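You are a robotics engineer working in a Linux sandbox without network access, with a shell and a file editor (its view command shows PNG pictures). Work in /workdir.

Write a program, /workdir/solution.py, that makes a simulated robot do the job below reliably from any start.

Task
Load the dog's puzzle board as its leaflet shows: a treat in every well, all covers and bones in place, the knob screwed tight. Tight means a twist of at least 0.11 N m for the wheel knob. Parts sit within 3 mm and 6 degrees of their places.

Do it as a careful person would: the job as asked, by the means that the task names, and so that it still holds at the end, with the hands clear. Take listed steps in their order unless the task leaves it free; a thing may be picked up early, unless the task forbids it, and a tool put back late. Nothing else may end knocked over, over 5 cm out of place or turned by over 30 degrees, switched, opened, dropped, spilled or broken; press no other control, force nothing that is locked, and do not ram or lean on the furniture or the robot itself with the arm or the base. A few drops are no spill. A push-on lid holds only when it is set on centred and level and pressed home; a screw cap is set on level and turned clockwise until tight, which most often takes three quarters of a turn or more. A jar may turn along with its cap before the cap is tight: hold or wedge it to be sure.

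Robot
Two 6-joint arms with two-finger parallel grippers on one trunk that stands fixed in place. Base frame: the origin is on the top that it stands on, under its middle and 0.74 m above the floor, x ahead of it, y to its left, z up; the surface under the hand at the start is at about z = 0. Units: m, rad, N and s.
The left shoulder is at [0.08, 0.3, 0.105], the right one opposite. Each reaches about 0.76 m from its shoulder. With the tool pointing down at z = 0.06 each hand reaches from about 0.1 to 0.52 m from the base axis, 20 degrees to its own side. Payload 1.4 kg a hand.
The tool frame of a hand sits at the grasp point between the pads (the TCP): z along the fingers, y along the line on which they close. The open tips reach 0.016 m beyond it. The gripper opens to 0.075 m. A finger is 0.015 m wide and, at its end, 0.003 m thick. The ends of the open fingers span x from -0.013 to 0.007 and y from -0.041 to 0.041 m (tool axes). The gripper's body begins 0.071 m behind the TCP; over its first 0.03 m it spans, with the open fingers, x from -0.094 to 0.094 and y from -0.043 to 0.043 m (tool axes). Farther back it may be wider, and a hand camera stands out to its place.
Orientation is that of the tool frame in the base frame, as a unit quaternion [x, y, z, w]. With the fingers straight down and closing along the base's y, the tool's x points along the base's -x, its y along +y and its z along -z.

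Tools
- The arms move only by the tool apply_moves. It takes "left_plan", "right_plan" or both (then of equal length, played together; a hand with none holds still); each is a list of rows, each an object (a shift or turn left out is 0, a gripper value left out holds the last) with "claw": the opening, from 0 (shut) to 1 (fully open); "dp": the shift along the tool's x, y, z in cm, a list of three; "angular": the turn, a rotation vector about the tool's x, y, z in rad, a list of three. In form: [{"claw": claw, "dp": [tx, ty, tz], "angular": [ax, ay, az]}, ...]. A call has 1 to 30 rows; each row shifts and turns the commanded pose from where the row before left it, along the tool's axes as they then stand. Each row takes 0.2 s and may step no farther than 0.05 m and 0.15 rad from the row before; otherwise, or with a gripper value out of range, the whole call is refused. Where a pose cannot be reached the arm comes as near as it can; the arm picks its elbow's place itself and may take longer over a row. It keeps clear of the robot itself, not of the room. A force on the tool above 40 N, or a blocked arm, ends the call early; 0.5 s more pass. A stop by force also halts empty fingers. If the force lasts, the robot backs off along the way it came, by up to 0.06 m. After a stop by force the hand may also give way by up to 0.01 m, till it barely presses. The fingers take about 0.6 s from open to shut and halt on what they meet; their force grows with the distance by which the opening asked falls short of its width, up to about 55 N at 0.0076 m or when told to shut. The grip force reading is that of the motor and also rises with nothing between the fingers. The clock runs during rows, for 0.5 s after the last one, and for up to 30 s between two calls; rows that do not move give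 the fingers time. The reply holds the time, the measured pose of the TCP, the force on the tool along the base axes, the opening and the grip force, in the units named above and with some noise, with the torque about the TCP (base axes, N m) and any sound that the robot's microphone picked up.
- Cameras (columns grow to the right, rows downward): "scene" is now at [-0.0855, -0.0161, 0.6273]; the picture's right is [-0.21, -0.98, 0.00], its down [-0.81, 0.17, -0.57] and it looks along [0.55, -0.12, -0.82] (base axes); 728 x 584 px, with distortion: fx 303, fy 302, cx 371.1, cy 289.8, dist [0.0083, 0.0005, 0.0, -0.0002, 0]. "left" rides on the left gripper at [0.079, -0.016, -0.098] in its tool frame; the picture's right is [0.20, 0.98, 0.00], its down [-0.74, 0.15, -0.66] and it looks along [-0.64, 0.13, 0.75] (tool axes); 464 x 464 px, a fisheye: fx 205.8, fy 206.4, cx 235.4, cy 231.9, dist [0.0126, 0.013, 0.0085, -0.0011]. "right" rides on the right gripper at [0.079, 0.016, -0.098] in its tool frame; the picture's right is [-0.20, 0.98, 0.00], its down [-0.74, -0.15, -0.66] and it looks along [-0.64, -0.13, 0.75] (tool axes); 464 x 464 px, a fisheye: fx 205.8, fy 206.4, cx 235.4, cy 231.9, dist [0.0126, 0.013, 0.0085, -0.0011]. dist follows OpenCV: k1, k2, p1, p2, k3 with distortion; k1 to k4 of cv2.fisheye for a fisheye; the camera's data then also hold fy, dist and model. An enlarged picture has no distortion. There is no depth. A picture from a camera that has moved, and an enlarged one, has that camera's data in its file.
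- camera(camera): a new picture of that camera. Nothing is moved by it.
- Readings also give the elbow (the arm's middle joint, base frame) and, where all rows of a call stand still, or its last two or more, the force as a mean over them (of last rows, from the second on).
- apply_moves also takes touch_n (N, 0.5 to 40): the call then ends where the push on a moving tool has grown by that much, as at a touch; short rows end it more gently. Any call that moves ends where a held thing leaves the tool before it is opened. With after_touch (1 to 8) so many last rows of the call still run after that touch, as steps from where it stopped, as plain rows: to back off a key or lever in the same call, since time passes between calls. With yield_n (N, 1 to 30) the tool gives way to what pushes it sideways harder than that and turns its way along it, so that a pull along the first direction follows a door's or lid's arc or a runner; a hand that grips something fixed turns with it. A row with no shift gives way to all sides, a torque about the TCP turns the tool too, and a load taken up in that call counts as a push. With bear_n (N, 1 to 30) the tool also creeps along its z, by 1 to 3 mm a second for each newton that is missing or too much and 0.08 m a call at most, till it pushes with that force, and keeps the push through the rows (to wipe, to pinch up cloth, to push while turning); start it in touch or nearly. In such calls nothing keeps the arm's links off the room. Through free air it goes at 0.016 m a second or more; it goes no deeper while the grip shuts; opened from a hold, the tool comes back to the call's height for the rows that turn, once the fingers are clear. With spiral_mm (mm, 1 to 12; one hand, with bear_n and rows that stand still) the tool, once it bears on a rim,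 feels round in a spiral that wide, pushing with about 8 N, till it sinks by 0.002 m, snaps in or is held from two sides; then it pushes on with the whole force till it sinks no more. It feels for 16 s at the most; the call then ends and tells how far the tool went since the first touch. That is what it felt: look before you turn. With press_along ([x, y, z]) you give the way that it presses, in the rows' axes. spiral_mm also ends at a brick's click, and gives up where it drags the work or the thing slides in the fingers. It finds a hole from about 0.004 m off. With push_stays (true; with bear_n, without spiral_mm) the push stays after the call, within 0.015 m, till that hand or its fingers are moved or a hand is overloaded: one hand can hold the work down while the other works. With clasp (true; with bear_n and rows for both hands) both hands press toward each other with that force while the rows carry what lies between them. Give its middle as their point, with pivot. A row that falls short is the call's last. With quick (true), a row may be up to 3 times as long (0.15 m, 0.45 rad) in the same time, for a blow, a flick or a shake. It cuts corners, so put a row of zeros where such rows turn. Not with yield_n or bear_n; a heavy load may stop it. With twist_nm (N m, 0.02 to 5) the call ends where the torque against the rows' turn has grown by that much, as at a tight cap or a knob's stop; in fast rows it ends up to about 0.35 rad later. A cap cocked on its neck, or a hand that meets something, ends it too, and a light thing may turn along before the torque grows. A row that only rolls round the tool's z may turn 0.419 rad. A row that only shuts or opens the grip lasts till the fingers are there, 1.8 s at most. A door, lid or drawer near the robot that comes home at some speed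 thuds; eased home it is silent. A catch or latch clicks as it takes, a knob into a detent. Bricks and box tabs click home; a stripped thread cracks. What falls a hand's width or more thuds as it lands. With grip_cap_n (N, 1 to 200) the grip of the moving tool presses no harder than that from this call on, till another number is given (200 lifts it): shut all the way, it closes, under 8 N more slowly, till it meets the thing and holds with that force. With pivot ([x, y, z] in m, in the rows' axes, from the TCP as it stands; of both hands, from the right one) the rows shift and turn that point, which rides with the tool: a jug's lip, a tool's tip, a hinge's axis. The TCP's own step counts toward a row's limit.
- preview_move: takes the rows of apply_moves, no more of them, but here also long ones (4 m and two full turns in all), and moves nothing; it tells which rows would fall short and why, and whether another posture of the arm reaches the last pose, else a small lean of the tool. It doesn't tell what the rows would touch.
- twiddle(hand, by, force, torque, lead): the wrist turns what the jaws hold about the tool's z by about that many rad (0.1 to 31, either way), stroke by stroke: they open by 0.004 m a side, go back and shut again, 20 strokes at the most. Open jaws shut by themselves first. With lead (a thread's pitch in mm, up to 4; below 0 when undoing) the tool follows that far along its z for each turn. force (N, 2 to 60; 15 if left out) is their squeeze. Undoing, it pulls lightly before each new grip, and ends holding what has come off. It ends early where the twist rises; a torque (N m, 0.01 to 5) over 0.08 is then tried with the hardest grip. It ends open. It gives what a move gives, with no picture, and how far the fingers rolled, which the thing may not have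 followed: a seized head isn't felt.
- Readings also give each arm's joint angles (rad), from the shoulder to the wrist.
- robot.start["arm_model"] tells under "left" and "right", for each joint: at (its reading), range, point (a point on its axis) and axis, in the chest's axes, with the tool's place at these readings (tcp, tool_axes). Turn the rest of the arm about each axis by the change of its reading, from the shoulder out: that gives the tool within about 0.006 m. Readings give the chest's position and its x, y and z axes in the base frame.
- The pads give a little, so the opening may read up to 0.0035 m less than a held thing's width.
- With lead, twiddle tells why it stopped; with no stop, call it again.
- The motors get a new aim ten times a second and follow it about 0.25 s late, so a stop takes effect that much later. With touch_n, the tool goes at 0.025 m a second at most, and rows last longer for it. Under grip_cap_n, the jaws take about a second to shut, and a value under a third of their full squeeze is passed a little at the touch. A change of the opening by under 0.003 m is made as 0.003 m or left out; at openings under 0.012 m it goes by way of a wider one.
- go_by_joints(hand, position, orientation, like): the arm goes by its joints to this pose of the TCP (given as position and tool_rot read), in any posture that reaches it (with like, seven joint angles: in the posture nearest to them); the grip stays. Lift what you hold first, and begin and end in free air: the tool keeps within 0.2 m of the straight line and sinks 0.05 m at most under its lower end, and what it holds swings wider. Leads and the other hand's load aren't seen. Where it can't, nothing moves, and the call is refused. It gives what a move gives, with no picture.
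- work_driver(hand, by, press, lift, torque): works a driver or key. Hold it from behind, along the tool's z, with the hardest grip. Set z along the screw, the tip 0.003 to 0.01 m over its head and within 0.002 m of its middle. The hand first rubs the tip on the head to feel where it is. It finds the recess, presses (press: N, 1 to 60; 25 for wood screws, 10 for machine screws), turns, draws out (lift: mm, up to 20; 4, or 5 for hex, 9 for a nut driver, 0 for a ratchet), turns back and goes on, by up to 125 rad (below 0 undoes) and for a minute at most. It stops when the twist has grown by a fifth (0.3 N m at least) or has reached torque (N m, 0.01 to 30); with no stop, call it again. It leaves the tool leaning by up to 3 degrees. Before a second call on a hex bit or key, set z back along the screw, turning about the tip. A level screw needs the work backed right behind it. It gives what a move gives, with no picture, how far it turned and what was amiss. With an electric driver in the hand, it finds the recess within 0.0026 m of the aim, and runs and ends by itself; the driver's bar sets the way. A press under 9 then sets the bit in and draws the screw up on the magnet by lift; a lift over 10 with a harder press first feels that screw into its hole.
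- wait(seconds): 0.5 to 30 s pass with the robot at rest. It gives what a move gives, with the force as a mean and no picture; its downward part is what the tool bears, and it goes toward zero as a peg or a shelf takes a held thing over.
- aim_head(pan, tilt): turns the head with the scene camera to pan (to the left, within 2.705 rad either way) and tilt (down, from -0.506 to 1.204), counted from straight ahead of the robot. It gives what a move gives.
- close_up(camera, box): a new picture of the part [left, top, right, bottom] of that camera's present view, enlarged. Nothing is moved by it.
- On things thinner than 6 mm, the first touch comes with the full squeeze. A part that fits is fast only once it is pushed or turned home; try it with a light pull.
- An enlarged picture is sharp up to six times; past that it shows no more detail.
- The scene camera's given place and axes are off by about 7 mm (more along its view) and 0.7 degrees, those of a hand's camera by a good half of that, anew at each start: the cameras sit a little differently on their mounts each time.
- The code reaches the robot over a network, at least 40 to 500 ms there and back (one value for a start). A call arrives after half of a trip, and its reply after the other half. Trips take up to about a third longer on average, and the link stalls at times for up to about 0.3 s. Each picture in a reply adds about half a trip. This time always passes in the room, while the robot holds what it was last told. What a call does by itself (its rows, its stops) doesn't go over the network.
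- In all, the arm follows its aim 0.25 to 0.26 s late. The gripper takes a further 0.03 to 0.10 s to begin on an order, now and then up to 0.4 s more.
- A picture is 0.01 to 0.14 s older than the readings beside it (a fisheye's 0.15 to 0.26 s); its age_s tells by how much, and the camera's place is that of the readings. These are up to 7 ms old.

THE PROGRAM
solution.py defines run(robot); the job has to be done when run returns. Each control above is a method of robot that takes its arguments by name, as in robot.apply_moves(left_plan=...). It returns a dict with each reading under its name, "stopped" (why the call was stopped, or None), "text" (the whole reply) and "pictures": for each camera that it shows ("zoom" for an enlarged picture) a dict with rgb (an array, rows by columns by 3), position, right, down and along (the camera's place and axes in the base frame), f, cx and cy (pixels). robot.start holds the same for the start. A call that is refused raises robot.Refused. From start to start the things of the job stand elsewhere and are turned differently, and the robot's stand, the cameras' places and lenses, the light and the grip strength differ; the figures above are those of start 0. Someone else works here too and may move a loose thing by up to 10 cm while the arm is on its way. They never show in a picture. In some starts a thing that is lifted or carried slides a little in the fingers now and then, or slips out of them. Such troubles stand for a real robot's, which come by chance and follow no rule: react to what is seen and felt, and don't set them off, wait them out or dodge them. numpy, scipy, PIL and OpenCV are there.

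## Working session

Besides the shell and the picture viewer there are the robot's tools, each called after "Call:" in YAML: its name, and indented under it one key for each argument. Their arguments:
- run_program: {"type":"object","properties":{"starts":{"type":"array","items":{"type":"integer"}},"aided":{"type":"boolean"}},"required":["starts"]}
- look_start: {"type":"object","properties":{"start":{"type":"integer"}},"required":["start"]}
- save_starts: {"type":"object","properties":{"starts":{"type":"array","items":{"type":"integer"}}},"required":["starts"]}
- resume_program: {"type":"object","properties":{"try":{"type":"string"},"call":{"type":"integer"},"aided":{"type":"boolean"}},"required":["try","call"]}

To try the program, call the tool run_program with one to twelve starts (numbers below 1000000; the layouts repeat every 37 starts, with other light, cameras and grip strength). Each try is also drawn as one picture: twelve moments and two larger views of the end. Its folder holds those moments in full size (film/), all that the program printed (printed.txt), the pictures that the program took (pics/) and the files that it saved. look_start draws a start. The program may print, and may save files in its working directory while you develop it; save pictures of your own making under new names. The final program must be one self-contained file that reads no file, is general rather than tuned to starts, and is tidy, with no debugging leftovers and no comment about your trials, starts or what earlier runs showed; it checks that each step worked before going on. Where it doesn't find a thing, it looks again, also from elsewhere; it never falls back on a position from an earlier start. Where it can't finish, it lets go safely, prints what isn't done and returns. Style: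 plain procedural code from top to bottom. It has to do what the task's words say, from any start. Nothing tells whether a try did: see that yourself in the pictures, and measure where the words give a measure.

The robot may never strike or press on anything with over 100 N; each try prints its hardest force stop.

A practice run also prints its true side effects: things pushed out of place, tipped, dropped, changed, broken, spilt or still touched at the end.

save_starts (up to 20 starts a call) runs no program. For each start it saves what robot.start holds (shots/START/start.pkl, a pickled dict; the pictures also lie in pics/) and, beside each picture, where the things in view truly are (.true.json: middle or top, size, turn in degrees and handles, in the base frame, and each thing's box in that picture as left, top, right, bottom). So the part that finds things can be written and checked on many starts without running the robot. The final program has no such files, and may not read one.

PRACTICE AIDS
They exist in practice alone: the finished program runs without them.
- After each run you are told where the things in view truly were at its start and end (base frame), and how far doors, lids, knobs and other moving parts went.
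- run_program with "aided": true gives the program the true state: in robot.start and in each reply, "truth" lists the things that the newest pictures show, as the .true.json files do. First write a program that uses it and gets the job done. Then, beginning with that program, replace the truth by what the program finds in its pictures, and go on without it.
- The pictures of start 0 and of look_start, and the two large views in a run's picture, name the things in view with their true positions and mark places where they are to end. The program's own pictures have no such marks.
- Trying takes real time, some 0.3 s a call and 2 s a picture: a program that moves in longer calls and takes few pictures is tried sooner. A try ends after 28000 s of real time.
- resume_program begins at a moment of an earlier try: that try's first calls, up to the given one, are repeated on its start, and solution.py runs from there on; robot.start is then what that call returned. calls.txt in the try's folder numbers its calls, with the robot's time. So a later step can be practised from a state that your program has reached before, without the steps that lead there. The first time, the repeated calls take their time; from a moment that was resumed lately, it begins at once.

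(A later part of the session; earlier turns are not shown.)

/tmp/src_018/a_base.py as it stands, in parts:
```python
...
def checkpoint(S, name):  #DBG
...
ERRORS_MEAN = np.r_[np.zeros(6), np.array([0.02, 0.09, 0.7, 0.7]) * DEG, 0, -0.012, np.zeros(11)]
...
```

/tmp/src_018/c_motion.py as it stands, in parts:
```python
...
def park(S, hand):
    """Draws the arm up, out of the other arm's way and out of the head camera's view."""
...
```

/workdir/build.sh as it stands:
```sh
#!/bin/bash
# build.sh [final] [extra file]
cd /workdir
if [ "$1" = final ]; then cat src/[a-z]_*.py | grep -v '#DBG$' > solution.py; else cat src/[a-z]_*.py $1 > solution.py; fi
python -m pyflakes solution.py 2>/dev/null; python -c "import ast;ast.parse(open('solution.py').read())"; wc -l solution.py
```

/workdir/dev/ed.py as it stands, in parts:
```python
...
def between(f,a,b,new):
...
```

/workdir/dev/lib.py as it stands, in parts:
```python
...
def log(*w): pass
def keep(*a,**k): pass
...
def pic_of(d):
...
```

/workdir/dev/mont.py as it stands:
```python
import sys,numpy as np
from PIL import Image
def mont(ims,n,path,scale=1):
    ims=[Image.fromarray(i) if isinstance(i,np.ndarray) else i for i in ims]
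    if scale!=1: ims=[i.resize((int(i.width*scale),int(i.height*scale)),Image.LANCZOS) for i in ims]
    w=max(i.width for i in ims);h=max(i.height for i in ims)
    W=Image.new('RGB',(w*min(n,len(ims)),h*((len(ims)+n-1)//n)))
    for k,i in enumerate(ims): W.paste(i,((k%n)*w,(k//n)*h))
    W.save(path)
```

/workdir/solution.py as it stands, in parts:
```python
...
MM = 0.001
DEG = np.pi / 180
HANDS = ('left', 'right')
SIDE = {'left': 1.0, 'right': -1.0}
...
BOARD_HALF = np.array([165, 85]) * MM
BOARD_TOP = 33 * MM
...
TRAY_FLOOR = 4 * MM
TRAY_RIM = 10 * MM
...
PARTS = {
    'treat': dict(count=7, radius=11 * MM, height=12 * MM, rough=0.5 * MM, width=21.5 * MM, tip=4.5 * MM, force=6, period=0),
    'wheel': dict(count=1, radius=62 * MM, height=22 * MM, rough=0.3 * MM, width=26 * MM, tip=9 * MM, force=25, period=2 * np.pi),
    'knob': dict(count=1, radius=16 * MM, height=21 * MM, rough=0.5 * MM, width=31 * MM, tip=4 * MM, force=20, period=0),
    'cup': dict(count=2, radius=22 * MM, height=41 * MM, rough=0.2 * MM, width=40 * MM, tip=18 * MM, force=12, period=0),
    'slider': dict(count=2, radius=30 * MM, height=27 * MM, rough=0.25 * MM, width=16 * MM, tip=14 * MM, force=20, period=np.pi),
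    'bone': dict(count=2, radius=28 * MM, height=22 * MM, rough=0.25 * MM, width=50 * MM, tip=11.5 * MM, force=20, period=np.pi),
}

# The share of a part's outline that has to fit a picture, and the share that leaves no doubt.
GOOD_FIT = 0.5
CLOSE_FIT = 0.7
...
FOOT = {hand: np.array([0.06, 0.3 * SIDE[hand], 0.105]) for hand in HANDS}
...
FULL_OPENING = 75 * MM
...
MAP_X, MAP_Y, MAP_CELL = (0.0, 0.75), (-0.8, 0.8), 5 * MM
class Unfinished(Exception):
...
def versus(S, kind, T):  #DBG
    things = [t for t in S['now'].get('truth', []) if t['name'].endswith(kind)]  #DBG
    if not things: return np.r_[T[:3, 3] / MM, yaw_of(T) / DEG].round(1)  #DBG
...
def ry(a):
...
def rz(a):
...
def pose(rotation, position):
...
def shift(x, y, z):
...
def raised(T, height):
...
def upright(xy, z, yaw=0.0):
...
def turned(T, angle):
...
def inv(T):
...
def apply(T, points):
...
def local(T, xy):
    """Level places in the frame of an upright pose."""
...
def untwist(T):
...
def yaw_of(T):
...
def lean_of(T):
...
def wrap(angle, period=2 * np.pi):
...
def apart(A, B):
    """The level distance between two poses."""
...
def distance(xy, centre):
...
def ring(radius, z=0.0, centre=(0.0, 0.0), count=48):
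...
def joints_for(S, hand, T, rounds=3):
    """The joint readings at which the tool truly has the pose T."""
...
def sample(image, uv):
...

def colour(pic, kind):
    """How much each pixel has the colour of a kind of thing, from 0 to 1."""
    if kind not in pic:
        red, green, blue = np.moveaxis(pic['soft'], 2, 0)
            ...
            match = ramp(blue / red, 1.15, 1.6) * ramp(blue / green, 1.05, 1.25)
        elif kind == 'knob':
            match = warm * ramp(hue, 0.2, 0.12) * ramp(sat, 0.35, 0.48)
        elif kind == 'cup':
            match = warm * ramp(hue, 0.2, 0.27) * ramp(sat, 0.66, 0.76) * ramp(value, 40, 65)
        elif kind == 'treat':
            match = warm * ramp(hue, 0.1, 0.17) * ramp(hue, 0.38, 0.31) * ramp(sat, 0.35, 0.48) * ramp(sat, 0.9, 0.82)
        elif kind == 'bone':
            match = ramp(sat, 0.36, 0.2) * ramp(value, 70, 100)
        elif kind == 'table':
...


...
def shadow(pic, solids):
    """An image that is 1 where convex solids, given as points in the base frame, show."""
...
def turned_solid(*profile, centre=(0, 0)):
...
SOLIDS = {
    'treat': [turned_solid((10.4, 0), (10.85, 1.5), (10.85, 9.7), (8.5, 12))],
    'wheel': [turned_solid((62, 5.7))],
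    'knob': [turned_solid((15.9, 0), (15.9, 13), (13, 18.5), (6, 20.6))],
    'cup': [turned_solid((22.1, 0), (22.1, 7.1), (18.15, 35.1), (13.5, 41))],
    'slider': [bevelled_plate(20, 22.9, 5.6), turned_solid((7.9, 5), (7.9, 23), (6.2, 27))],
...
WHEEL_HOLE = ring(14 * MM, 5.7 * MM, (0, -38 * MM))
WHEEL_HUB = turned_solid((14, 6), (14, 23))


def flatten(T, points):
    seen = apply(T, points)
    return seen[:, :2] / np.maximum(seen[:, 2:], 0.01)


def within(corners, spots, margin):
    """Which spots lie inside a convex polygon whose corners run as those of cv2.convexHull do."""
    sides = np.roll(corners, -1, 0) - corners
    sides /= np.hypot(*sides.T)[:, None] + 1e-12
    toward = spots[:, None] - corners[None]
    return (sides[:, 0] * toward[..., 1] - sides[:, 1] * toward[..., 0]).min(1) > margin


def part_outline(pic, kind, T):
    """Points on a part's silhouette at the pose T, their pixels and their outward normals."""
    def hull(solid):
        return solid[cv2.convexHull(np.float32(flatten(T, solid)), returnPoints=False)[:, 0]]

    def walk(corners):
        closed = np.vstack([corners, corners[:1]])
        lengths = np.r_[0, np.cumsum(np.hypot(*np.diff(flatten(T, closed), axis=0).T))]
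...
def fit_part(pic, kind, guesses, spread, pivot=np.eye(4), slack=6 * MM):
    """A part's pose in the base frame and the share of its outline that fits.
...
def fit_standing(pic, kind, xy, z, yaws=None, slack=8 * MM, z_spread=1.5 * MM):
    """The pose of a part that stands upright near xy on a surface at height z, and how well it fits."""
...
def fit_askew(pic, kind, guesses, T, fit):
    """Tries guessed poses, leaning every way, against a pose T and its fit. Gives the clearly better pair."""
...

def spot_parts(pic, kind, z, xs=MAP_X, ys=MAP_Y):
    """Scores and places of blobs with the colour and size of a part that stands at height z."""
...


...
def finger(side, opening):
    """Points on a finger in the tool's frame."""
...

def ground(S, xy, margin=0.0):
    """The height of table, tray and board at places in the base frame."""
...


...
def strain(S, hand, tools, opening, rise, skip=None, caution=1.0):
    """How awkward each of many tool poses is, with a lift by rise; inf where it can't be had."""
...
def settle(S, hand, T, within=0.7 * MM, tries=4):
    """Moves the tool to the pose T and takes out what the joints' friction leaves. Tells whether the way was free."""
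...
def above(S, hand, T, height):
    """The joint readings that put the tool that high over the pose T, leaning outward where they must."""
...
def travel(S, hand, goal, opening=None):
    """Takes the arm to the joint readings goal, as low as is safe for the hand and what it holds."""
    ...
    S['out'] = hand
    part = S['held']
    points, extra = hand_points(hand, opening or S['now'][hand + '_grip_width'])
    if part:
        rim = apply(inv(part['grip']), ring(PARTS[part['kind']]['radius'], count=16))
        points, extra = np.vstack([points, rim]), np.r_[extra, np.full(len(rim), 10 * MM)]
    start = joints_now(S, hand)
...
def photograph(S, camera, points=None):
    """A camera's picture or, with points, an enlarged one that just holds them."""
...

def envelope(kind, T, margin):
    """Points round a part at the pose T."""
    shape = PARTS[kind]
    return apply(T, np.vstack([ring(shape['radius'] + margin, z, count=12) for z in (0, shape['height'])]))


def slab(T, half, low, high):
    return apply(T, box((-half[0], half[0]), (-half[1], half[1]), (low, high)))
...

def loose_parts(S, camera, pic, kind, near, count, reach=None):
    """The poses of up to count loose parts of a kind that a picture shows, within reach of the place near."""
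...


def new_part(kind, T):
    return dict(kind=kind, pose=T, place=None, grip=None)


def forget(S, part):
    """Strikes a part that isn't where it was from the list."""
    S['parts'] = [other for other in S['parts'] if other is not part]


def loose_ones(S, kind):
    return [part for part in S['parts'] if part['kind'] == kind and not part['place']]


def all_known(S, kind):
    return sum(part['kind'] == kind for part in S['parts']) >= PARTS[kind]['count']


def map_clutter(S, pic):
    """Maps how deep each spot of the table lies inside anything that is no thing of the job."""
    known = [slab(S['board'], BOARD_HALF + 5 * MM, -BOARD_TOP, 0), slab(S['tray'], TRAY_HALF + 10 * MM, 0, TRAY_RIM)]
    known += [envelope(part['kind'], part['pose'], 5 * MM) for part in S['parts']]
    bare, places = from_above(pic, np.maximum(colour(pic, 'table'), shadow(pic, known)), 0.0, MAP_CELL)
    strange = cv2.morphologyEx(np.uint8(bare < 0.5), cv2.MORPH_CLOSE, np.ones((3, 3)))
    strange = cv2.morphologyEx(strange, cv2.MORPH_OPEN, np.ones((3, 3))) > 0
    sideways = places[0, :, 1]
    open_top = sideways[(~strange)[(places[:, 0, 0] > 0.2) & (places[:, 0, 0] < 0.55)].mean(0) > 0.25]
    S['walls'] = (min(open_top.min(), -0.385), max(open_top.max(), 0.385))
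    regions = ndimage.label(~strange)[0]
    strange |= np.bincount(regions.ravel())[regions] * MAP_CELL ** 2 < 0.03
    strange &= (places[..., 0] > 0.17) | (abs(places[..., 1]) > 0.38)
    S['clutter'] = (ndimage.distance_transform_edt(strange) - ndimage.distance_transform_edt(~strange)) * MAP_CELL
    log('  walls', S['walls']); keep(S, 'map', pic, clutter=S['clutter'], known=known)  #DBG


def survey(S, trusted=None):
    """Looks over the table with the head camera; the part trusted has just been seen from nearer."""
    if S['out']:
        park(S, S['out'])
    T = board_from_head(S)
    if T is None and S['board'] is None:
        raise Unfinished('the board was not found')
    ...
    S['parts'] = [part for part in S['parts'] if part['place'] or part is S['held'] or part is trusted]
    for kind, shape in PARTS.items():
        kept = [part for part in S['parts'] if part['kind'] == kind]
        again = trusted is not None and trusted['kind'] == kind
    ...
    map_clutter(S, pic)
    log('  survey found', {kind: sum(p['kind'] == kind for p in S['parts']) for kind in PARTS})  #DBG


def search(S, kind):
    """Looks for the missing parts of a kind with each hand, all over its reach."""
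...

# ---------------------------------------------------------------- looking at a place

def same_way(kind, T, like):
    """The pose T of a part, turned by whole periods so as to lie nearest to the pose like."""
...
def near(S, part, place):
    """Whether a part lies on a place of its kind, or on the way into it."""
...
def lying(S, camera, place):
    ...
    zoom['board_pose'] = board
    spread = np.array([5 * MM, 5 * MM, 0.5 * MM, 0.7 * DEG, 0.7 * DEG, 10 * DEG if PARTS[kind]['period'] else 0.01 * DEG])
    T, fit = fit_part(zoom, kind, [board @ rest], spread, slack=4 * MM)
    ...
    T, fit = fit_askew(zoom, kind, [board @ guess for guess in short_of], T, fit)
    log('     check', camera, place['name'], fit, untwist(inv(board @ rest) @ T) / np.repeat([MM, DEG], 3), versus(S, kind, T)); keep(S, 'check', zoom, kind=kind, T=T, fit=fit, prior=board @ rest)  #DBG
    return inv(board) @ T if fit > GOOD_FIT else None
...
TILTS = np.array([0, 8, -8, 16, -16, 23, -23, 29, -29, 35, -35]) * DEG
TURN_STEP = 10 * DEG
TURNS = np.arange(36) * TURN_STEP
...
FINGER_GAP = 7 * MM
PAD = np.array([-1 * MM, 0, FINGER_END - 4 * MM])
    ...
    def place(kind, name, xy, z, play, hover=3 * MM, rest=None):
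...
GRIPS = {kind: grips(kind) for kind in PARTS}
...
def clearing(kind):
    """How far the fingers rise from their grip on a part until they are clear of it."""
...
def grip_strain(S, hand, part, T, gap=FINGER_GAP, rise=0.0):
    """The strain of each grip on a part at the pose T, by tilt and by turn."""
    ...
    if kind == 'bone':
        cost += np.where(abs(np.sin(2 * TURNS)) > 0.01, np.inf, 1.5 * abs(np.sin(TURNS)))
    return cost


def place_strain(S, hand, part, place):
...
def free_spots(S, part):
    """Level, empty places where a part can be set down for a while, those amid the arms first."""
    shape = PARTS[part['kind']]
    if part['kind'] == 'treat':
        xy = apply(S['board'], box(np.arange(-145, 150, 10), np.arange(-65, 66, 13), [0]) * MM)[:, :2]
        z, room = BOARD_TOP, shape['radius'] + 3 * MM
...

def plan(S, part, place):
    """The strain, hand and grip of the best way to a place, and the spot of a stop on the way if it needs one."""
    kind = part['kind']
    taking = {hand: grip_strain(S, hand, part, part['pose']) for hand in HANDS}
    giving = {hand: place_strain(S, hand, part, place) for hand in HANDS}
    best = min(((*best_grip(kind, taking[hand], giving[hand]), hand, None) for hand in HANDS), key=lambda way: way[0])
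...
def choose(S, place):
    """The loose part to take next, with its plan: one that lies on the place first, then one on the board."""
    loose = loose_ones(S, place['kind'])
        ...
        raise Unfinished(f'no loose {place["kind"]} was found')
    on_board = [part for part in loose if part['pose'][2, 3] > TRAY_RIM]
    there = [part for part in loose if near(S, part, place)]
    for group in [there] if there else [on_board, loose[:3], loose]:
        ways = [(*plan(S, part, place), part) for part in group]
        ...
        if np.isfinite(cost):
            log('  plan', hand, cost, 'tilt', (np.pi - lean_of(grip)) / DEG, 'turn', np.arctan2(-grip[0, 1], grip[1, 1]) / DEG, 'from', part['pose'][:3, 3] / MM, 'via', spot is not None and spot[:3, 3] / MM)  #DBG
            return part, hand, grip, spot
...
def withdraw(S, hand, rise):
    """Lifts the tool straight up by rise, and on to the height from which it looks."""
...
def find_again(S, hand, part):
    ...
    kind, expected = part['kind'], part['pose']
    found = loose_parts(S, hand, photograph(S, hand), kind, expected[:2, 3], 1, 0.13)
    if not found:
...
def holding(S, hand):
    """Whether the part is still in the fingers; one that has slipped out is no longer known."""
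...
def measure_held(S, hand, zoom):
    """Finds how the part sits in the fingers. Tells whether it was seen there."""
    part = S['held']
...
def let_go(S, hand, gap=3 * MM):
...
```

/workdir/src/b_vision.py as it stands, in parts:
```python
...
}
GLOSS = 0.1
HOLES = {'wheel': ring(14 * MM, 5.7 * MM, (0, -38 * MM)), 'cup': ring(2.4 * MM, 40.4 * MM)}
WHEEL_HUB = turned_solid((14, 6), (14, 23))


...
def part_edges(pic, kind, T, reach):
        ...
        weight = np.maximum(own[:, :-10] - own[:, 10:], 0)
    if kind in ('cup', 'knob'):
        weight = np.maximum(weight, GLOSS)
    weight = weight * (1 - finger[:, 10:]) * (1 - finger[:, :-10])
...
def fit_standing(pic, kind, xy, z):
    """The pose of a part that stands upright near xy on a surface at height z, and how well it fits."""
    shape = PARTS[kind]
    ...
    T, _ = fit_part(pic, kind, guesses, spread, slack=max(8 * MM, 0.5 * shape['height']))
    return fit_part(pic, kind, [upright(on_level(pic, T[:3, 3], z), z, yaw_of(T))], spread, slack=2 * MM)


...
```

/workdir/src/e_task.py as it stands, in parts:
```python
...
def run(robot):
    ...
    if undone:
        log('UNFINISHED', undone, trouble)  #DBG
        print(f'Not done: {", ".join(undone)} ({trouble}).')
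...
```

View /workdir/pics/show.png

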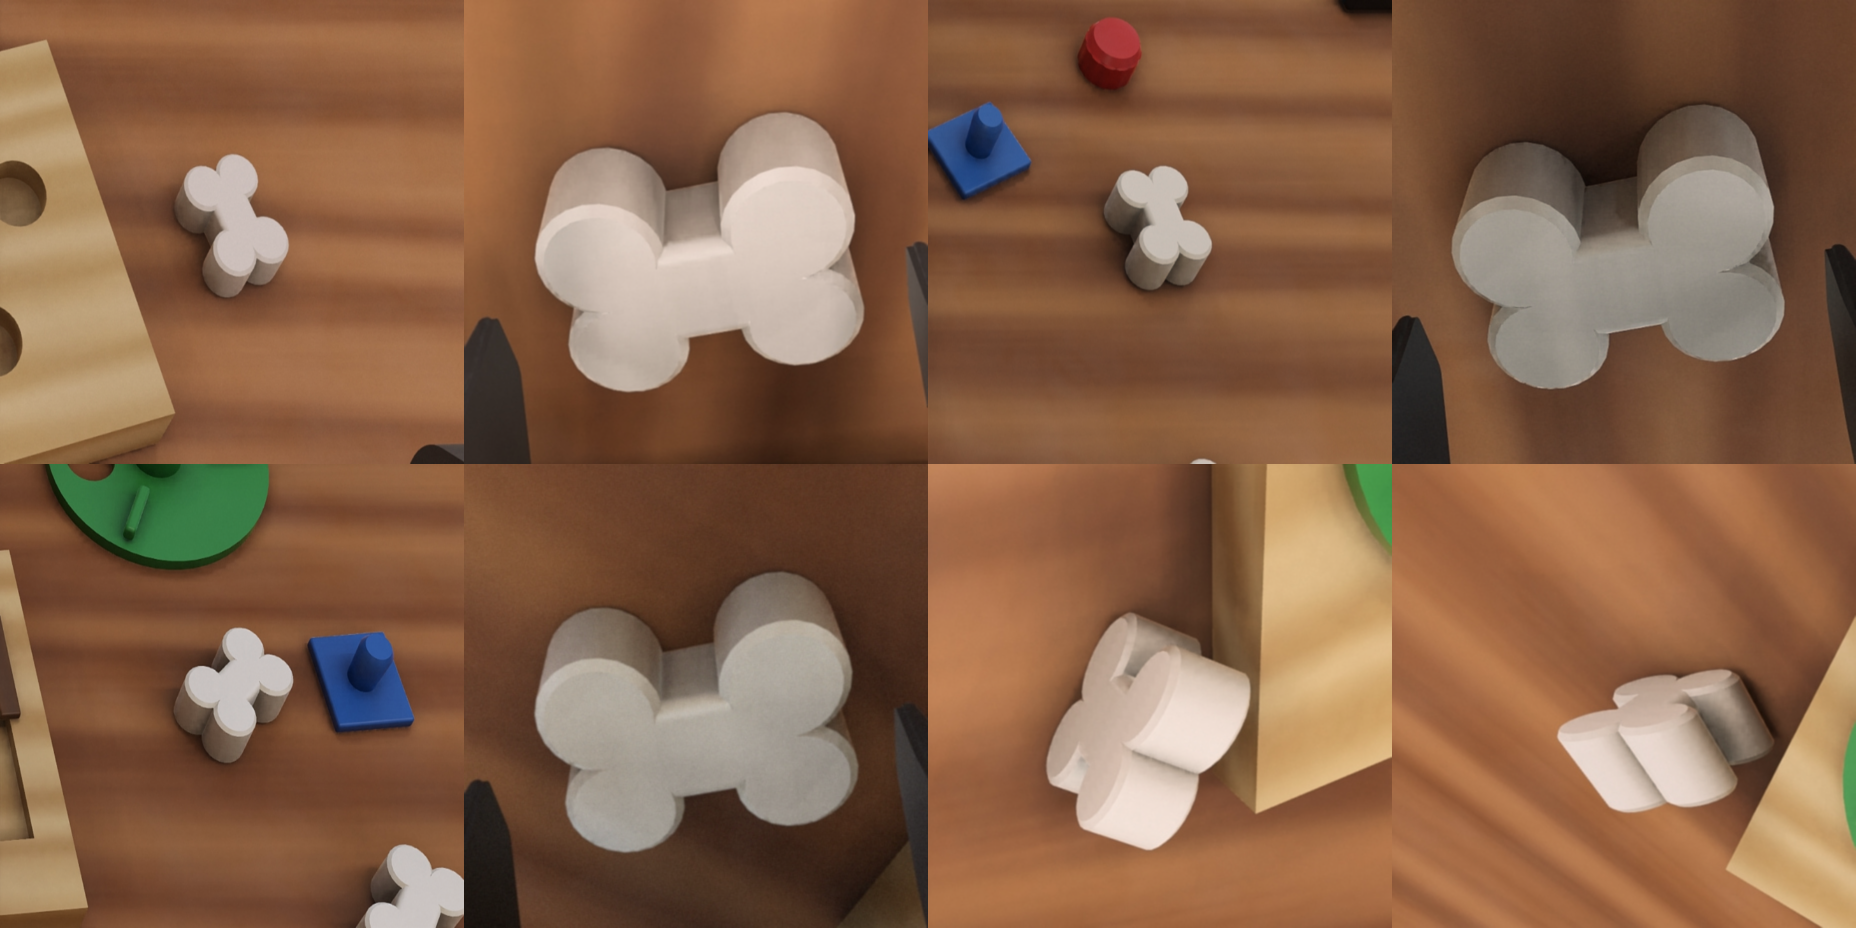

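```bash
cd /workdir && cp -r src /tmp/src_pre_fall && python - <<'E'
import sys; sys.path.insert(0,'dev'); from ed import *
# ---- base
sub(A,'''# The share of a part's outline that has to fit''','''SORTS = tuple(PARTS)

# How a part may lie when it has fallen over: turned about its z and then tipped about y by these degrees.
# It is pinched across y at this point of its own frame, where it has this width, in mm.
FALLS = {
    'treat on its side': (0, 90, (0, 0, 7), 21.5),
    'knob on its side': (0, 90, (0, 0, 8), 31),
    'knob on its head': (0, 180, (0, 0, 7), 31),
    'cup on its side': (0, 98, (0, 0, 19), 41),
    'cup on its head': (0, 180, (0, 0, 8), 43),
    'slider on its side': (0, 121, (0, 0, 3), 45.5),
    'slider on its end': (90, 127, (0, 0, 3), 40),
    'bone on its side': (0, 90, (0, 0, 11), 50),
    'bone on its end': (90, 90, (0, 14, 11), 39),
}

# The share of a part's outline that has to fit''')
sub(A,''' period=np.pi),
}

SORTS''',''' period=np.pi),
}
SORTS''')
sub(A,'''t['name'].endswith(kind)]''','''t['name'].endswith(kind.split()[0])]''')
# ---- vision
sub(B,'''def colour(pic, kind):
    """How much each pixel has the colour of a kind of thing, from 0 to 1."""
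    if kind not in pic:''','''def sort_of(kind):
    """What a part is, however it lies."""
    return kind.split()[0]


def colour(pic, kind):
    """How much each pixel has the colour of a kind of thing, from 0 to 1."""
    kind = sort_of(kind)
    if kind not in pic:''')
sub(B,'''    if kind == 'knob':
        return colour(pic, kind) - colour(pic, 'wheel')
    if kind == 'slider':
        shaded''','''    if sort_of(kind) == 'knob':
        return colour(pic, kind) - colour(pic, 'wheel')
    if sort_of(kind) == 'slider':
        shaded''')
sub(B,'''GLOSS = 0.1
HOLES = {'wheel': ring(14 * MM, 5.7 * MM, (0, -38 * MM)), 'cup': ring(2.4 * MM, 40.4 * MM)}
WHEEL_HUB = turned_solid((14, 6), (14, 23))
''','''WHEEL_HUB = turned_solid((14, 6), (14, 23))

# Outlines within a part: the wheel's hole and the dark dot on a cup.
HOLES = {'wheel': ring(14 * MM, 5.7 * MM, (0, -38 * MM)), 'cup': ring(2.4 * MM, 40.4 * MM)}

# What an edge of a glossy part counts for where a highlight hides its colour.
GLOSS = 0.1


def add_falls():
    """Lists each way of lying fallen as a kind of its own, whose frame lies on the table under the pinch."""
    for kind, (turn, tip, pinch, width) in FALLS.items():
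        R = ry(tip * DEG) @ rz(turn * DEG)
        lie = pose(R, -R @ pinch * MM)
        points = apply(lie, np.vstack(SOLIDS[sort_of(kind)]))
        lie = raised(lie, -points[:, 2].min())
        SOLIDS[kind] = [apply(lie, solid) for solid in SOLIDS[sort_of(kind)]]
        PARTS[kind] = dict(PARTS[sort_of(kind)], radius=distance(points, (0, 0)).max(), height=np.ptp(points[:, 2]), lie=lie,
                           width=width * MM, tip=-points[:, 2].min() - 6 * MM, period=0 if tip == 180 else 2 * np.pi)


add_falls()
''')
sub(B,'''    if kind == 'bone':
        sat = sample(pic['sat'], places)''','''    if sort_of(kind) == 'bone':
        sat = sample(pic['sat'], places)''')
sub(B,'''    if kind in ('cup', 'knob'):
        weight''','''    if sort_of(kind) in ('cup', 'knob'):
        weight''')
sub(B,'''def spot_parts(''','''def covers(pic, kind, T, neighbours):
    """Whether a kind's colour fills the outline of such a part at the pose T and ends there.

    neighbours: the solids of the parts around it, which are left out of account."""
    per_m = pic['f'] / np.linalg.norm(T[:3, 3] - pic['pose'][:3, 3])
    outside = (ndimage.distance_transform_edt(shadow(pic, [apply(T, solid) for solid in SOLIDS[kind]]) == 0)) / per_m
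    free = (shadow(pic, [shift_ + solid for solid in neighbours for shift_ in ring(2 * MM, count=4)]) == 0) & ~pic['finger']
    own = (colour(pic, kind) > 0.5) & free
    spill = own & (outside > max(1.5 * MM - 2 / per_m, 0)) & (outside < 4 * MM)
    return (own & (outside == 0)).sum() > 0.45 * (free & (outside == 0)).sum() and spill.sum() < 3 * (MM * per_m) ** 2


def spot_parts('''.replace('shift_','aside'))
# ---- motion
sub(C,'''        rim = apply(inv(part['grip']), ring(PARTS[part['kind']]['radius'], count=16))
''','''        rim = envelope(part['kind'], inv(part['grip']), 0)
''')
sub(D,'''def envelope(kind, T, margin):
    """Points round a part at the pose T."""
    shape = PARTS[kind]
    return apply(T, np.vstack([ring(shape['radius'] + margin, z, count=12) for z in (0, shape['height'])]))


''','')
sub(C,'''def ground(S, xy''','''def envelope(kind, T, margin):
    """Points round a part at the pose T."""
    shape = PARTS[kind]
    return apply(T, np.vstack([ring(shape['radius'] + margin, z, count=12) for z in (0, shape['height'])]))


def ground(S, xy''')
# ---- look
between(D,'def loose_parts(','def forget(','''def new_part(kind, T):
    return dict(kind=kind, pose=T, place=None, grip=None)


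def identify(S, camera, sort, xy, z):
    """The part of a sort that a camera sees near xy at height z, upright, askew or fallen over; or None."""
    zoom = photograph(S, camera, envelope(sort, upright(xy, z), 12 * MM))
    uneven = z > TRAY_FLOOR or sort != 'treat' and ground(S, xy[None], PARTS[sort]['radius'])[0] > 0
    best, part = GOOD_FIT, None
    for kind in PARTS:
        if sort_of(kind) == sort and best < 0.85:
            T, fit = fit_standing(zoom, kind, xy, z)
            T = upright(T[:2, 3], T[2, 3], yaw_of(T))
            if uneven and (kind == sort or fit > 0.3):
                guesses = [upright(at, z, yaw_of(T) + turn) for at in (xy, T[:2, 3]) for turn in np.array([0, 20, -20]) * DEG]
                T, fit = fit_askew(zoom, kind, guesses, T, fit)
            log('    spot', kind, camera, xy / MM, z / MM, 'fit', fit, versus(S, kind, T)); keep(S, 'spot', zoom, kind=kind, T=T, fit=fit, xy=xy, z=z) if kind == sort or fit > 0.45 else None  #DBG
            if fit - 0.12 * (kind in FALLS) > best:
                best, part = fit - 0.12 * (kind in FALLS), new_part(kind, T)
    return part


def loose_parts(S, camera, pic, sort, near, count, reach=None):
    """Up to count loose parts of a sort that a picture shows, within reach of the place near."""
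    radius = PARTS[sort]['radius']
    xs, ys = (MAP_X, MAP_Y) if reach is None else [(at - reach - radius, at + reach + radius) for at in near]
    spots = []
    for level in (0.0, BOARD_TOP):
        for score, xy in spot_parts(pic, sort, level, xs, ys):
            z = ground(S, xy[None], 0.5 * radius)[0]
            on_board = (abs(local(S['board'], xy)) < BOARD_HALF).all()
            taken = any(part['place'] and part['kind'] == sort and distance(xy, part['pose'][:2, 3]) < 1.3 * radius
                        for part in S['parts'])
            if on_board == (level > 0) and not taken:
                on_tray = sort == 'treat' and (z > 0 or on_board)
                spots.append((score + 0.5 * on_tray - distance(xy, near) * (0.4 if reach is None else 6), xy, z))
    found = []
    for _, xy, z in sorted(spots, key=lambda spot: -spot[0])[:count + 4]:
        if len(found) < count and all(distance(xy, other['pose'][:2, 3]) > radius for other in found):
            part = identify(S, camera, sort, xy, z)
            if part and not any(is_same(part, other) for other in found):
                found.append(part)
    return found


def is_same(part, other):
    """Whether two sightings are of one and the same part."""
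    sort = sort_of(part['kind'])
    return sort_of(other['kind']) == sort and apart(part['pose'], other['pose']) < 1.4 * PARTS[sort]['radius']


''')
sub(D,'''def loose_ones(S, kind):
    return [part for part in S['parts'] if part['kind'] == kind and not part['place']]


def all_known(S, kind):
    return sum(part['kind'] == kind for part in S['parts']) >= PARTS[kind]['count']
''','''def loose_ones(S, sort):
    return [part for part in S['parts'] if sort_of(part['kind']) == sort and not part['place']]


def missing(S, sort):
    """How many parts of a sort are not accounted for."""
    return max(PARTS[sort]['count'] - sum(sort_of(part['kind']) == sort for part in S['parts']), 0)
''')
between(D,'''    for kind, shape in PARTS.items():
        kept =''','''    map_clutter(S, pic)''','''    for sort in SORTS:
        count = missing(S, sort)
        again = [part for part in loose_ones(S, sort) if part is trusted]
        if count:
            found = loose_parts(S, 'scene', pic, sort, S['board'][:2, 3], count + len(again))
            S['parts'] += [part for part in found if not any(is_same(part, other) for other in again)][:count]
''')
sub(D,'''{kind: sum(p['kind'] == kind for p in S['parts']) for kind in PARTS})''','''{kind: sum(p['kind'] == kind for p in S['parts']) for kind in PARTS if kind in SORTS or any(p['kind'] == kind for p in S['parts'])})''')
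between(D,'def search(','# ---------------------------------------------------------------- looking at a place','''def search(S, sort):
    """Looks for the missing parts of a sort with each hand, all over its reach."""
    for hand in HANDS:
        for swing in np.array([0, -35, -70, 35, 70]) * DEG * SIDE[hand]:
            for radius in (0.22, 0.42):
                T = pose(rz(swing) @ ry(np.pi - 10 * DEG), FOOT[hand] + rz(swing) @ [radius, 0, 0.09])
                if missing(S, sort) and strain(S, hand, T[None], FULL_OPENING, 0)[0] < 3:
                    travel(S, hand, joints_for(S, hand, T), FULL_OPENING)
                    known = loose_ones(S, sort)
                    found = loose_parts(S, hand, photograph(S, hand), sort, T[:2, 3], len(known) + 1, 0.2)
                    S['parts'] += [part for part in found if not any(is_same(part, other) for other in known)]


''')
between(D,'''    spread = np.array([5 * MM, 5 * MM, 0.5 * MM, 0.7 * DEG''','''    log('     check',''','''    spread = np.array([5 * MM, 5 * MM, 0.3 * MM, 0.3 * DEG, 0.3 * DEG, 10 * DEG if PARTS[kind]['period'] else 0.01 * DEG])
    T, fit = fit_part(zoom, kind, [board @ rest], spread, slack=4 * MM)
    neighbours = [apply(board @ part['place']['rest'], solid) for part in S['parts'] for solid in SOLIDS[part['kind']]
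                  if part['place'] and part['place'] is not place and part['kind'] != 'treat']
    if kind in ('cup', 'slider') and covers(zoom, kind, board @ rest, neighbours):
        along = (inv(board @ rest) @ T)[1, 3] if kind == 'slider' and fit > CLOSE_FIT else 0.0
        log('     covers', fit, untwist(inv(board @ rest) @ T) / np.repeat([MM, DEG], 3))  #DBG
        T, fit = board @ rest @ shift(0, min(along, 0.0), 0), 1.0
    short_of = place['way'][::4] + [raised(place['release'], h) for h in np.linspace(0, place['lift'], 4)]
    T, fit = fit_askew(zoom, kind, [board @ guess for guess in short_of], T, fit)
''')
# ---- task
sub(E_,'''TURN_STEP = 10 * DEG''','''STEEP_TILTS = np.array([25, -25, 33, -33, 40, -40, 46, -46]) * DEG
TURN_STEP = 10 * DEG''')
sub(E_,'''        cost += np.where(abs(np.sin(2 * TURNS)) > 0.01, np.inf, 1.5 * abs(np.sin(TURNS)))
''','''        cost += np.where(abs(np.sin(2 * TURNS)) > 0.01, np.inf, 1.5 * abs(np.sin(TURNS)))
    if kind in FALLS and PARTS[kind]['period']:
        cost += np.where(abs(np.sin(TURNS)) > 0.01, np.inf, 0)
''')
sub(E_,'''    if part['kind'] == 'treat':
        xy = apply(S['board']''','''    if sort_of(part['kind']) == 'treat':
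        xy = apply(S['board']''')
sub(E_,'''def plan(S, part, place):
    """The strain, hand and grip of the best way to a place, and the spot of a stop on the way if it needs one."""
    kind = part['kind']
    taking = {hand: grip_strain(S, hand, part, part['pose']) for hand in HANDS}
''','''def leftover(kind, grip):
    """For each steep tilt of the hand, the price of how far a fallen part in this grip is then from its next stance.

    One that is on its head goes onto its side first."""
    lie = PARTS[kind]['lie']
    leans = np.array([lean_of(ry(np.pi - tilt) @ (inv(grip) @ lie)[:3, :3]) for tilt in STEEP_TILTS])
    return ((leans - (0 if PARTS[kind]['period'] else np.pi / 2)) / (12 * DEG)) ** 2


def plan(S, part, place):
    """The strain, hand and grip of the best way to a place, and the spot of a stop on the way if it needs one.

    For a fallen part it is the best way to right it."""
    kind = part['kind']
    taking = {hand: grip_strain(S, hand, part, part['pose']) for hand in HANDS}
    if kind in FALLS:
        giving = np.array([[leftover(kind, grip).min() for grip in row] for row in GRIPS[kind]])
        costs = np.array([taking[hand] + giving + (TILTS[:, None] / (30 * DEG)) ** 2 for hand in HANDS])
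        side, i, k = np.unravel_index(costs.argmin(), costs.shape)
        return costs[side, i, k], GRIPS[kind][i, k], HANDS[side], None
''')
sub(E_,'''    """The loose part to take next, with its plan: one that lies on the place first, then one on the board."""''','''    """The loose part to take next, with its plan: one that lies on the place first, then one that has strayed."""''')
sub(E_,'''    on_board = [part for part in loose if part['pose'][2, 3] > TRAY_RIM]''','''    strayed = [part for part in loose if part['pose'][2, 3] > TRAY_RIM or part['kind'] in FALLS]''')
sub(E_,'[on_board, loose[:3], loose]','[strayed, loose[:3], loose]')
sub(E_,'''log('  plan', hand, cost,''','''log('  plan', part['kind'], hand, cost,''')
between(E_,'''    found = loose_parts(S, hand, photograph(S, hand), kind, expected''','''        log('   MOVED\'''','''    found = loose_parts(S, hand, photograph(S, hand), sort_of(kind), expected[:2, 3], 1, 0.13)
    if not found:
        forget(S, part)
        return False
    part['kind'] = found[0]['kind']
    part['pose'] = same_way(part['kind'], found[0]['pose'], expected)
    if (part['kind'] != kind or apart(part['pose'], expected) > 15 * MM
            or abs(wrap(yaw_of(part['pose']) - yaw_of(expected))) > 10 * DEG):
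''')
sub(E_,'''def measure_held(S, hand, zoom):
    """Finds how the part sits in the fingers. Tells whether it was seen there."""''','''def measure_held(S, hand, zoom, least=0.0):
    """Finds how the part sits in the fingers; a swing of less than least is put down to the picture."""''')
sub(E_,'''    if fit > GOOD_FIT:
        part['pose'], part['grip'] = T, inv(T) @ tool
    return fit > GOOD_FIT
''','''    part['pose'] = T if fit > GOOD_FIT and lean_of(inv(prior) @ T) >= least else prior
    part['grip'] = inv(part['pose']) @ tool
''')
sub(E_,'''def put_aside(S, hand):''','''def stand_up(S, hand):
    """Tips the fallen part in the fingers toward upright, low over a free spot, and lets it go there."""
    part = S['held']
    kind, spots = part['kind'], free_spots(S, part)
    points = np.vstack([apply(inv(part['grip']), np.vstack(SOLIDS[kind])), finger(1, 0)]) - PAD
    tools, prices = [], []
    for tilt, price in zip(STEEP_TILTS, leftover(kind, part['grip'])):
        R = ry(np.pi - tilt)
        over = pose(R, [0, 0, 2.5 * MM - (points @ R[2]).min()] - R @ PAD)
        tools += [turned(spot, yaw) @ over for spot in spots for yaw in TURNS[::3]]
        prices += [price] * (len(tools) - len(prices))
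    costs = prices + strain(S, hand, np.reshape(tools, (-1, 4, 4)), part['width'] + 2 * FINGER_GAP, clearing(kind), part)
    if np.isfinite(costs).any():
        tool = tools[costs.argmin()]
        log('   stand up', kind, costs.min(), 'at', tool[:3, 3] / MM, 'lean', lean_of(tool @ inv(part['grip']) @ PARTS[kind]['lie']) / DEG, 'tilt', 180 - lean_of(tool) / DEG)  #DBG
        travel(S, hand, above(S, hand, tool, 30 * MM))
        if holding(S, hand):
            settle(S, hand, tool, 2 * MM, 2)
        if holding(S, hand):
            let_go(S, hand, FINGER_GAP)
            forget(S, part)


def put_aside(S, hand):''')
sub(E_,'''def sight(S, hand, target):''','''def sight(S, hand, target, least=0.0):''')
sub(E_,'''    measure_held(S, hand, pics[1])
''','''    measure_held(S, hand, pics[1], least)
''')
sub(E_,'''    Tells whether it is seen to end upright and less than enough above that pose."""
    part = S['held']
    grip = part['grip']
''','''    Tells whether it is seen to end upright and less than enough above that pose. Down in its track a
    slider's outline runs into the dark gap beside it, so there only a plain swing in the fingers is believed."""
    part = S['held']
''')
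sub(E_,'''-push) @ grip
''','''-push) @ part['grip']
''')
sub(E_,'''        board, miss = sight(S, hand, target)
''','''        board, miss = sight(S, hand, target, 7 * DEG if part['kind'] == 'slider' else 0.0)
''')
sub(E_,'''miss[2] < 0.6 * min(enough, 4 * MM)''','''miss[2] < 0.7 * min(enough, 4 * MM)''')
sub(E_,'''abs(x) < 5 * MM and z < 5 * MM and 6 * MM < y''','''abs(x) < 5 * MM and z < 7 * MM and 6 * MM < y''')
sub(E_,'''        withdraw(S, hand, clearing(kind))
        if spot is not None and holding(S, hand):
            set_down(S, hand, spot)
        if spot is not None or not fit_in(S, hand, place):
''','''        withdraw(S, hand, clearing(part['kind']))
        if part['kind'] in FALLS and holding(S, hand):
            stand_up(S, hand)
        if spot is not None and holding(S, hand):
            set_down(S, hand, spot)
        if part['kind'] in FALLS or spot is not None or not fit_in(S, hand, place):
''')
sub(E_,'''        if not all_known(S, kind):''','''        if missing(S, kind):''',2)
sub(E_,'''    if part['kind'] == 'slider':
        return abs(x)''','''    if part['kind'] == 'slider':
        return abs(x)''')
E
./build.sh; grep -n "all_known" solution.py; cd dev; python - <<'E'
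from lib import *
for k in FALLS: print(k,{a:round(PARTS[k][a]/MM,1) for a in ('radius','height','tip')})
import time
for run,sort,at in (('018_start13','bone',(0.29,-0.19)),('018_start0','cup',(0.52,0))):
  for d in kept(run,'spot'):
    if d['kind']==sort and distance(d['T'][:2,3],at)<0.03 and d['time']>850:
        p=pic_of(d); t=time.time(); res=[]
        for k in PARTS:
            if sort_of(k)==sort:
                T,fit=fit_standing(p,k,d['T'][:2,3],0.0); res.append(f"{k} {fit:.2f} {T[:2,3]/MM} {yaw_of(T)/DEG:.0f}")
        print(d['n'],d['hand'],*res,f'{time.time()-t:.1f}s',sep=' | ')
E
```

```text
2163 solution.py
treat on its side {'radius': np.float64(12.5), 'height': np.float64(21.7), 'tip': np.float64(4.8)}
knob on its side {'radius': np.float64(17.8), 'height': np.float64(31.8), 'tip': np.float64(9.9)}
knob on its head {'radius': np.float64(15.9), 'height': np.float64(20.6), 'tip': np.float64(7.6)}
cup on its side {'radius': np.float64(29.1), 'height': np.float64(44.8), 'tip': np.float64(14.2)}
cup on its head {'radius': np.float64(22.1), 'height': np.float64(41.0), 'tip': np.float64(27.0)}
slider on its side {'radius': np.float64(25.6), 'height': np.float64(36.1), 'tip': np.float64(12.0)}
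slider on its end {'radius': np.float64(24.9), 'height': np.float64(38.9), 'tip': np.float64(13.4)}
bone on its side {'radius': np.float64(27.6), 'height': np.float64(39.0), 'tip': np.float64(13.5)}
bone on its end {'radius': np.float64(22.0), 'height': np.float64(51.4), 'tip': np.float64(33.7)}
249 | None | bone 0.36 [ 292.55 -192.25] 62 | bone on its side 0.67 [ 279.63 -194.46] -118 | bone on its end 0.99 [ 276.4  -192.74] -118 | 0.4s
274 | right | bone 0.17 [ 283.05 -181.97] 56 | bone on its side 0.19 [ 281.54 -181.55] -124 | bone on its end 0.95 [ 280.12 -191.2 ] 63 | 0.5s
280 | right | bone 0.12 [ 292.84 -193.04] 60 | bone on its side 0.22 [ 284.16 -190.29] -108 | bone on its end 0.90 [ 277.58 -190.13] 63 | 0.5s
301 | None | bone 0.39 [ 291.65 -191.72] 61 | bone on its side 0.67 [ 279.62 -194.44] -118 | bone on its end 0.99 [ 276.42 -192.74] -118 | 0.4s
325 | right | bone 0.18 [ 282.76 -181.32] 57 | bone on its side 0.16 [ 282.31 -179.42] -131 | bone on its end 0.95 [ 279.97 -190.57] 63 | 0.5s
331 | right | bone 0.16 [ 291.78 -193.97] 58 | bone on its side 0.21 [ 284.15 -190.71] -109 | bone on its end 0.89 [ 277.24 -190.48] 63 | 0.6s
208 | None | cup 0.33 [521.91  -2.13] 0 | cup on its side 0.84 [520.93   0.31] 179 | cup on its head 0.98 [516.59   0.43] 0 | 0.2s
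```

```bash
cd /workdir/dev && python - <<'E'
from lib import *
def rms(pic,kind,T):
    Tc=inv(pic['pose'])@T
    pts,seen,n,w=part_edges(pic,kind,Tc,4); uv=project(pic,apply(Tc,pts)); g=((seen-uv)*n).sum(1)
    per=pic['f']/np.linalg.norm(Tc[:3,3]); return np.mean(np.minimum(abs(g),2.5))/per/MM
k='bone on its end'
for d in kept('018_start13','spot'):
    if d['kind']=='bone' and distance(d['T'][:2,3],(0.29,-0.19))<0.03 and d['time']>850:
        p=pic_of(d); T,fit=fit_standing(p,k,d['T'][:2,3],0.0); out=[]
        for turn in (0,np.pi):
            T2,f2=fit_part(p,k,[turned(T,turn)],np.array([0.03,0.03,1.5*MM,1*DEG,1*DEG,15*DEG]),slack=2*MM); out.append(f"{yaw_of(T2)/DEG:.0f}: {f2:.2f} {rms(p,k,T2):.3f}")
        print(d['n'],d['hand'],*sorted(out),sep=' | ')
flip=pose(ry(np.pi),[0,0,22*MM])
SOLIDS['bone over']=[apply(flip,s) for s in SOLIDS['bone']]; PARTS['bone over']=PARTS['bone']
for r in (2,3,5,7,8,11,12,13):
  for d in kept(f'018_start{r}','spot','near'):
    if d['kind']=='bone' and d['fit']>0.8 and d['hand']:
        p=pic_of(d); out=[]
        for k in ('bone','bone over'):
            T2,f2=fit_part(p,k,[d['T']],np.array([0.03,0.03,1.5*MM,1*DEG,1*DEG,15*DEG]),slack=2*MM); out.append(f"{f2:.2f} {rms(p,k,T2):.3f}")
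        print(r,d['tag'],*out,sep=' | ',end='    ')
  print()
E
```

```text
249 | None | -118: 0.99 0.060 | 63: 0.96 0.077
274 | right | -117: 0.98 0.126 | 63: 0.95 0.120
280 | right | -117: 0.92 0.178 | 63: 0.91 0.166
301 | None | -118: 0.99 0.061 | 63: 0.95 0.081
325 | right | -117: 0.97 0.122 | 63: 0.94 0.120
331 | right | -117: 0.90 0.183 | 63: 0.89 0.175
2 | spot | 1.00 0.068 | 0.99 0.073    2 | near | 0.99 0.085 | 0.99 0.065    2 | spot | 1.00 0.084 | 0.99 0.077    2 | near | 0.98 0.083 | 0.99 0.074    
3 | spot | 0.99 0.035 | 1.00 0.058    3 | near | 1.00 0.029 | 0.99 0.063    3 | spot | 1.00 0.042 | 1.00 0.048    3 | near | 1.00 0.036 | 0.99 0.058    3 | spot | 1.00 0.040 | 1.00 0.086    3 | near | 1.00 0.055 | 0.99 0.071    
5 | spot | 1.00 0.031 | 1.00 0.053    5 | near | 0.99 0.030 | 0.99 0.070    5 | spot | 0.99 0.035 | 0.99 0.053    5 | near | 1.00 0.025 | 1.00 0.063    
7 | spot | 1.00 0.033 | 1.00 0.059    7 | near | 1.00 0.029 | 0.99 0.063    7 | spot | 0.99 0.087 | 0.99 0.081    7 | near | 0.97 0.079 | 0.96 0.104    
8 | spot | 0.98 0.037 | 0.98 0.060    8 | near | 0.99 0.039 | 0.99 0.077    8 | spot | 1.00 0.035 | 1.00 0.059    8 | near | 0.99 0.032 | 0.99 0.069    
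11 | spot | 1.00 0.027 | 1.00 0.057    11 | near | 1.00 0.029 | 1.00 0.066    11 | spot | 1.00 0.029 | 1.00 0.055    11 | near | 1.00 0.029 | 1.00 0.066    
12 | spot | 1.00 0.031 | 1.00 0.058    12 | near | 1.00 0.027 | 1.00 0.064    12 | spot | 1.00 0.029 | 1.00 0.062    12 | near | 1.00 0.027 | 1.00 0.065    
13 | spot | 1.00 0.027 | 1.00 0.059    13 | near | 1.00 0.025 | 0.99 0.070    13 | spot | 0.98 0.125 | 1.00 0.160    13 | spot | 0.99 0.076 | 0.99 0.074    13 | near | 0.98 0.080 | 1.00 0.072    
```

```bash
cd /workdir && python - <<'E'
import sys; sys.path.insert(0,'dev'); from ed import *
sub(B,'''    """The pose of a part that stands upright near xy on a surface at height z, and how well it fits."""''','''    """The pose of a part that stands level near xy on a surface at height z, and how well it fits.

    Only a bevel tells a bone's top from its underside, so a fallen one is tried both ways round."""''')
sub(B,'''    return fit_part(pic, kind, [upright(on_level(pic, T[:3, 3], z), z, yaw_of(T))], spread, slack=2 * MM)
''','''    ways = [upright(on_level(pic, T[:3, 3], z), z, yaw_of(T) + turn) for turn in (0, np.pi)]
    return max((fit_part(pic, kind, [way], spread, slack=2 * MM) for way in ways[:2 if 'bone on' in kind else 1]),
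               key=lambda found: found[1])
''')
E
cat > dev/exp9.py <<'E'


def tip_over(S, part, turns=None, sign=None):
    global leftover
    kind = part['kind']
    costs = np.array([grip_strain(S, hand, part, part['pose']) for hand in HANDS])
    costs += np.where(abs(TILTS) > 28 * DEG, (36 * DEG - abs(TILTS)) / (3 * DEG), np.inf)[:, None]
    if turns is not None: costs += np.where(abs(np.sin(TURNS - turns)) < 0.01, 0, np.inf)
    if sign: costs += np.where(GRIPS[kind][..., 0, 2] * sign > 0, 0, np.inf)
    side, i, k = np.unravel_index(costs.argmin(), costs.shape)
    if not np.isfinite(costs.min()): log('TIP impossible', kind); return
    hand, grip = HANDS[side], GRIPS[kind][i, k]
    log('TIP', kind, hand, TILTS[i] / DEG, TURNS[k] / DEG, costs.min())
    travel(S, hand, above(S, hand, part['pose'] @ grip, LOOK), FULL_OPENING)
    if not find_again(S, hand, part) or not take_hold(S, hand, part, grip): return
    withdraw(S, hand, clearing(kind))
    real = leftover
    leftover = lambda kind, g: (46 + np.sign(TILTS[i]) * STEEP_TILTS / DEG) / 3
    PARTS[kind].setdefault('lie', np.eye(4))
    stand_up(S, hand)
    leftover = real
    put_aside(S, hand)


def truth_of(S, sort):
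    log('TRUTH', [(np.round(np.array(t['centre']) / MM), np.round(np.array(t['size']) / MM)) for t in S['now'].get('truth', []) if t['name'].endswith(sort)][:2 if sort != 'treat' else 7])


def run(robot):
    S = dict(robot=robot, now=robot.start, errors={hand: ERRORS_MEAN.copy() for hand in HANDS}, places=places(),
             shunned={hand: [] for hand in HANDS}, board=None, parts=[], held=None, out=None, tight=False,
             dice=np.random.default_rng(0))
    prepare(S)
    for sort, turns, twice in (('cup', None, 0), ('bone', 0, 0), ('slider', 0, 0), ('knob', None, 0), ('treat', None, 0), ('bone', np.pi / 2, 0),
                               ('slider', np.pi / 2, 0), ('knob', None, 1), ('cup', None, 1)):
        checkpoint(S, 'EXP ' + sort)
        place = next(p for p in S['places'] if p['kind'] == sort)
        ups = sorted([p for p in loose_ones(S, sort) if p['kind'] == sort], key=lambda p: min(distance(p['pose'][:2, 3], (0.3, y)) for y in (-0.25, 0.25)))
        if not ups: continue
        tip_over(S, ups[0], turns)
        survey(S)
        fallen = [p for p in loose_ones(S, sort) if p['kind'] in FALLS]
        if twice and fallen:
            tip_over(S, fallen[0], None, 1)
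            survey(S)
        for _ in range(5):
            fallen = [p for p in loose_ones(S, sort) if p['kind'] in FALLS]
            log('STATE', [p['kind'] for p in loose_ones(S, sort)], 'missing', missing(S, sort))
            if not fallen: break
            try: attempt(S, place)
            except Unfinished as e: log('UNFINISHED', e); break
            if missing(S, sort): survey(S)
    park(S, S['out']) if S['out'] else None
    log('END', S['now']['time_s'], time.process_time())
E
./build.sh dev/exp9.py; python -c "
import pickle;print([t for t in __import__('json').load(open('shots/0/pics/000_scene.true.json'))][:2])" 2>&1 | cut -c1-600; ls shots | head -30 | tr '\n' ' '
```

```text
2221 solution.py
['time_s', 'things']
0 1 10 11 12 13 14 15 16 17 18 19 2 3 4 5 6 7 8 9 
```

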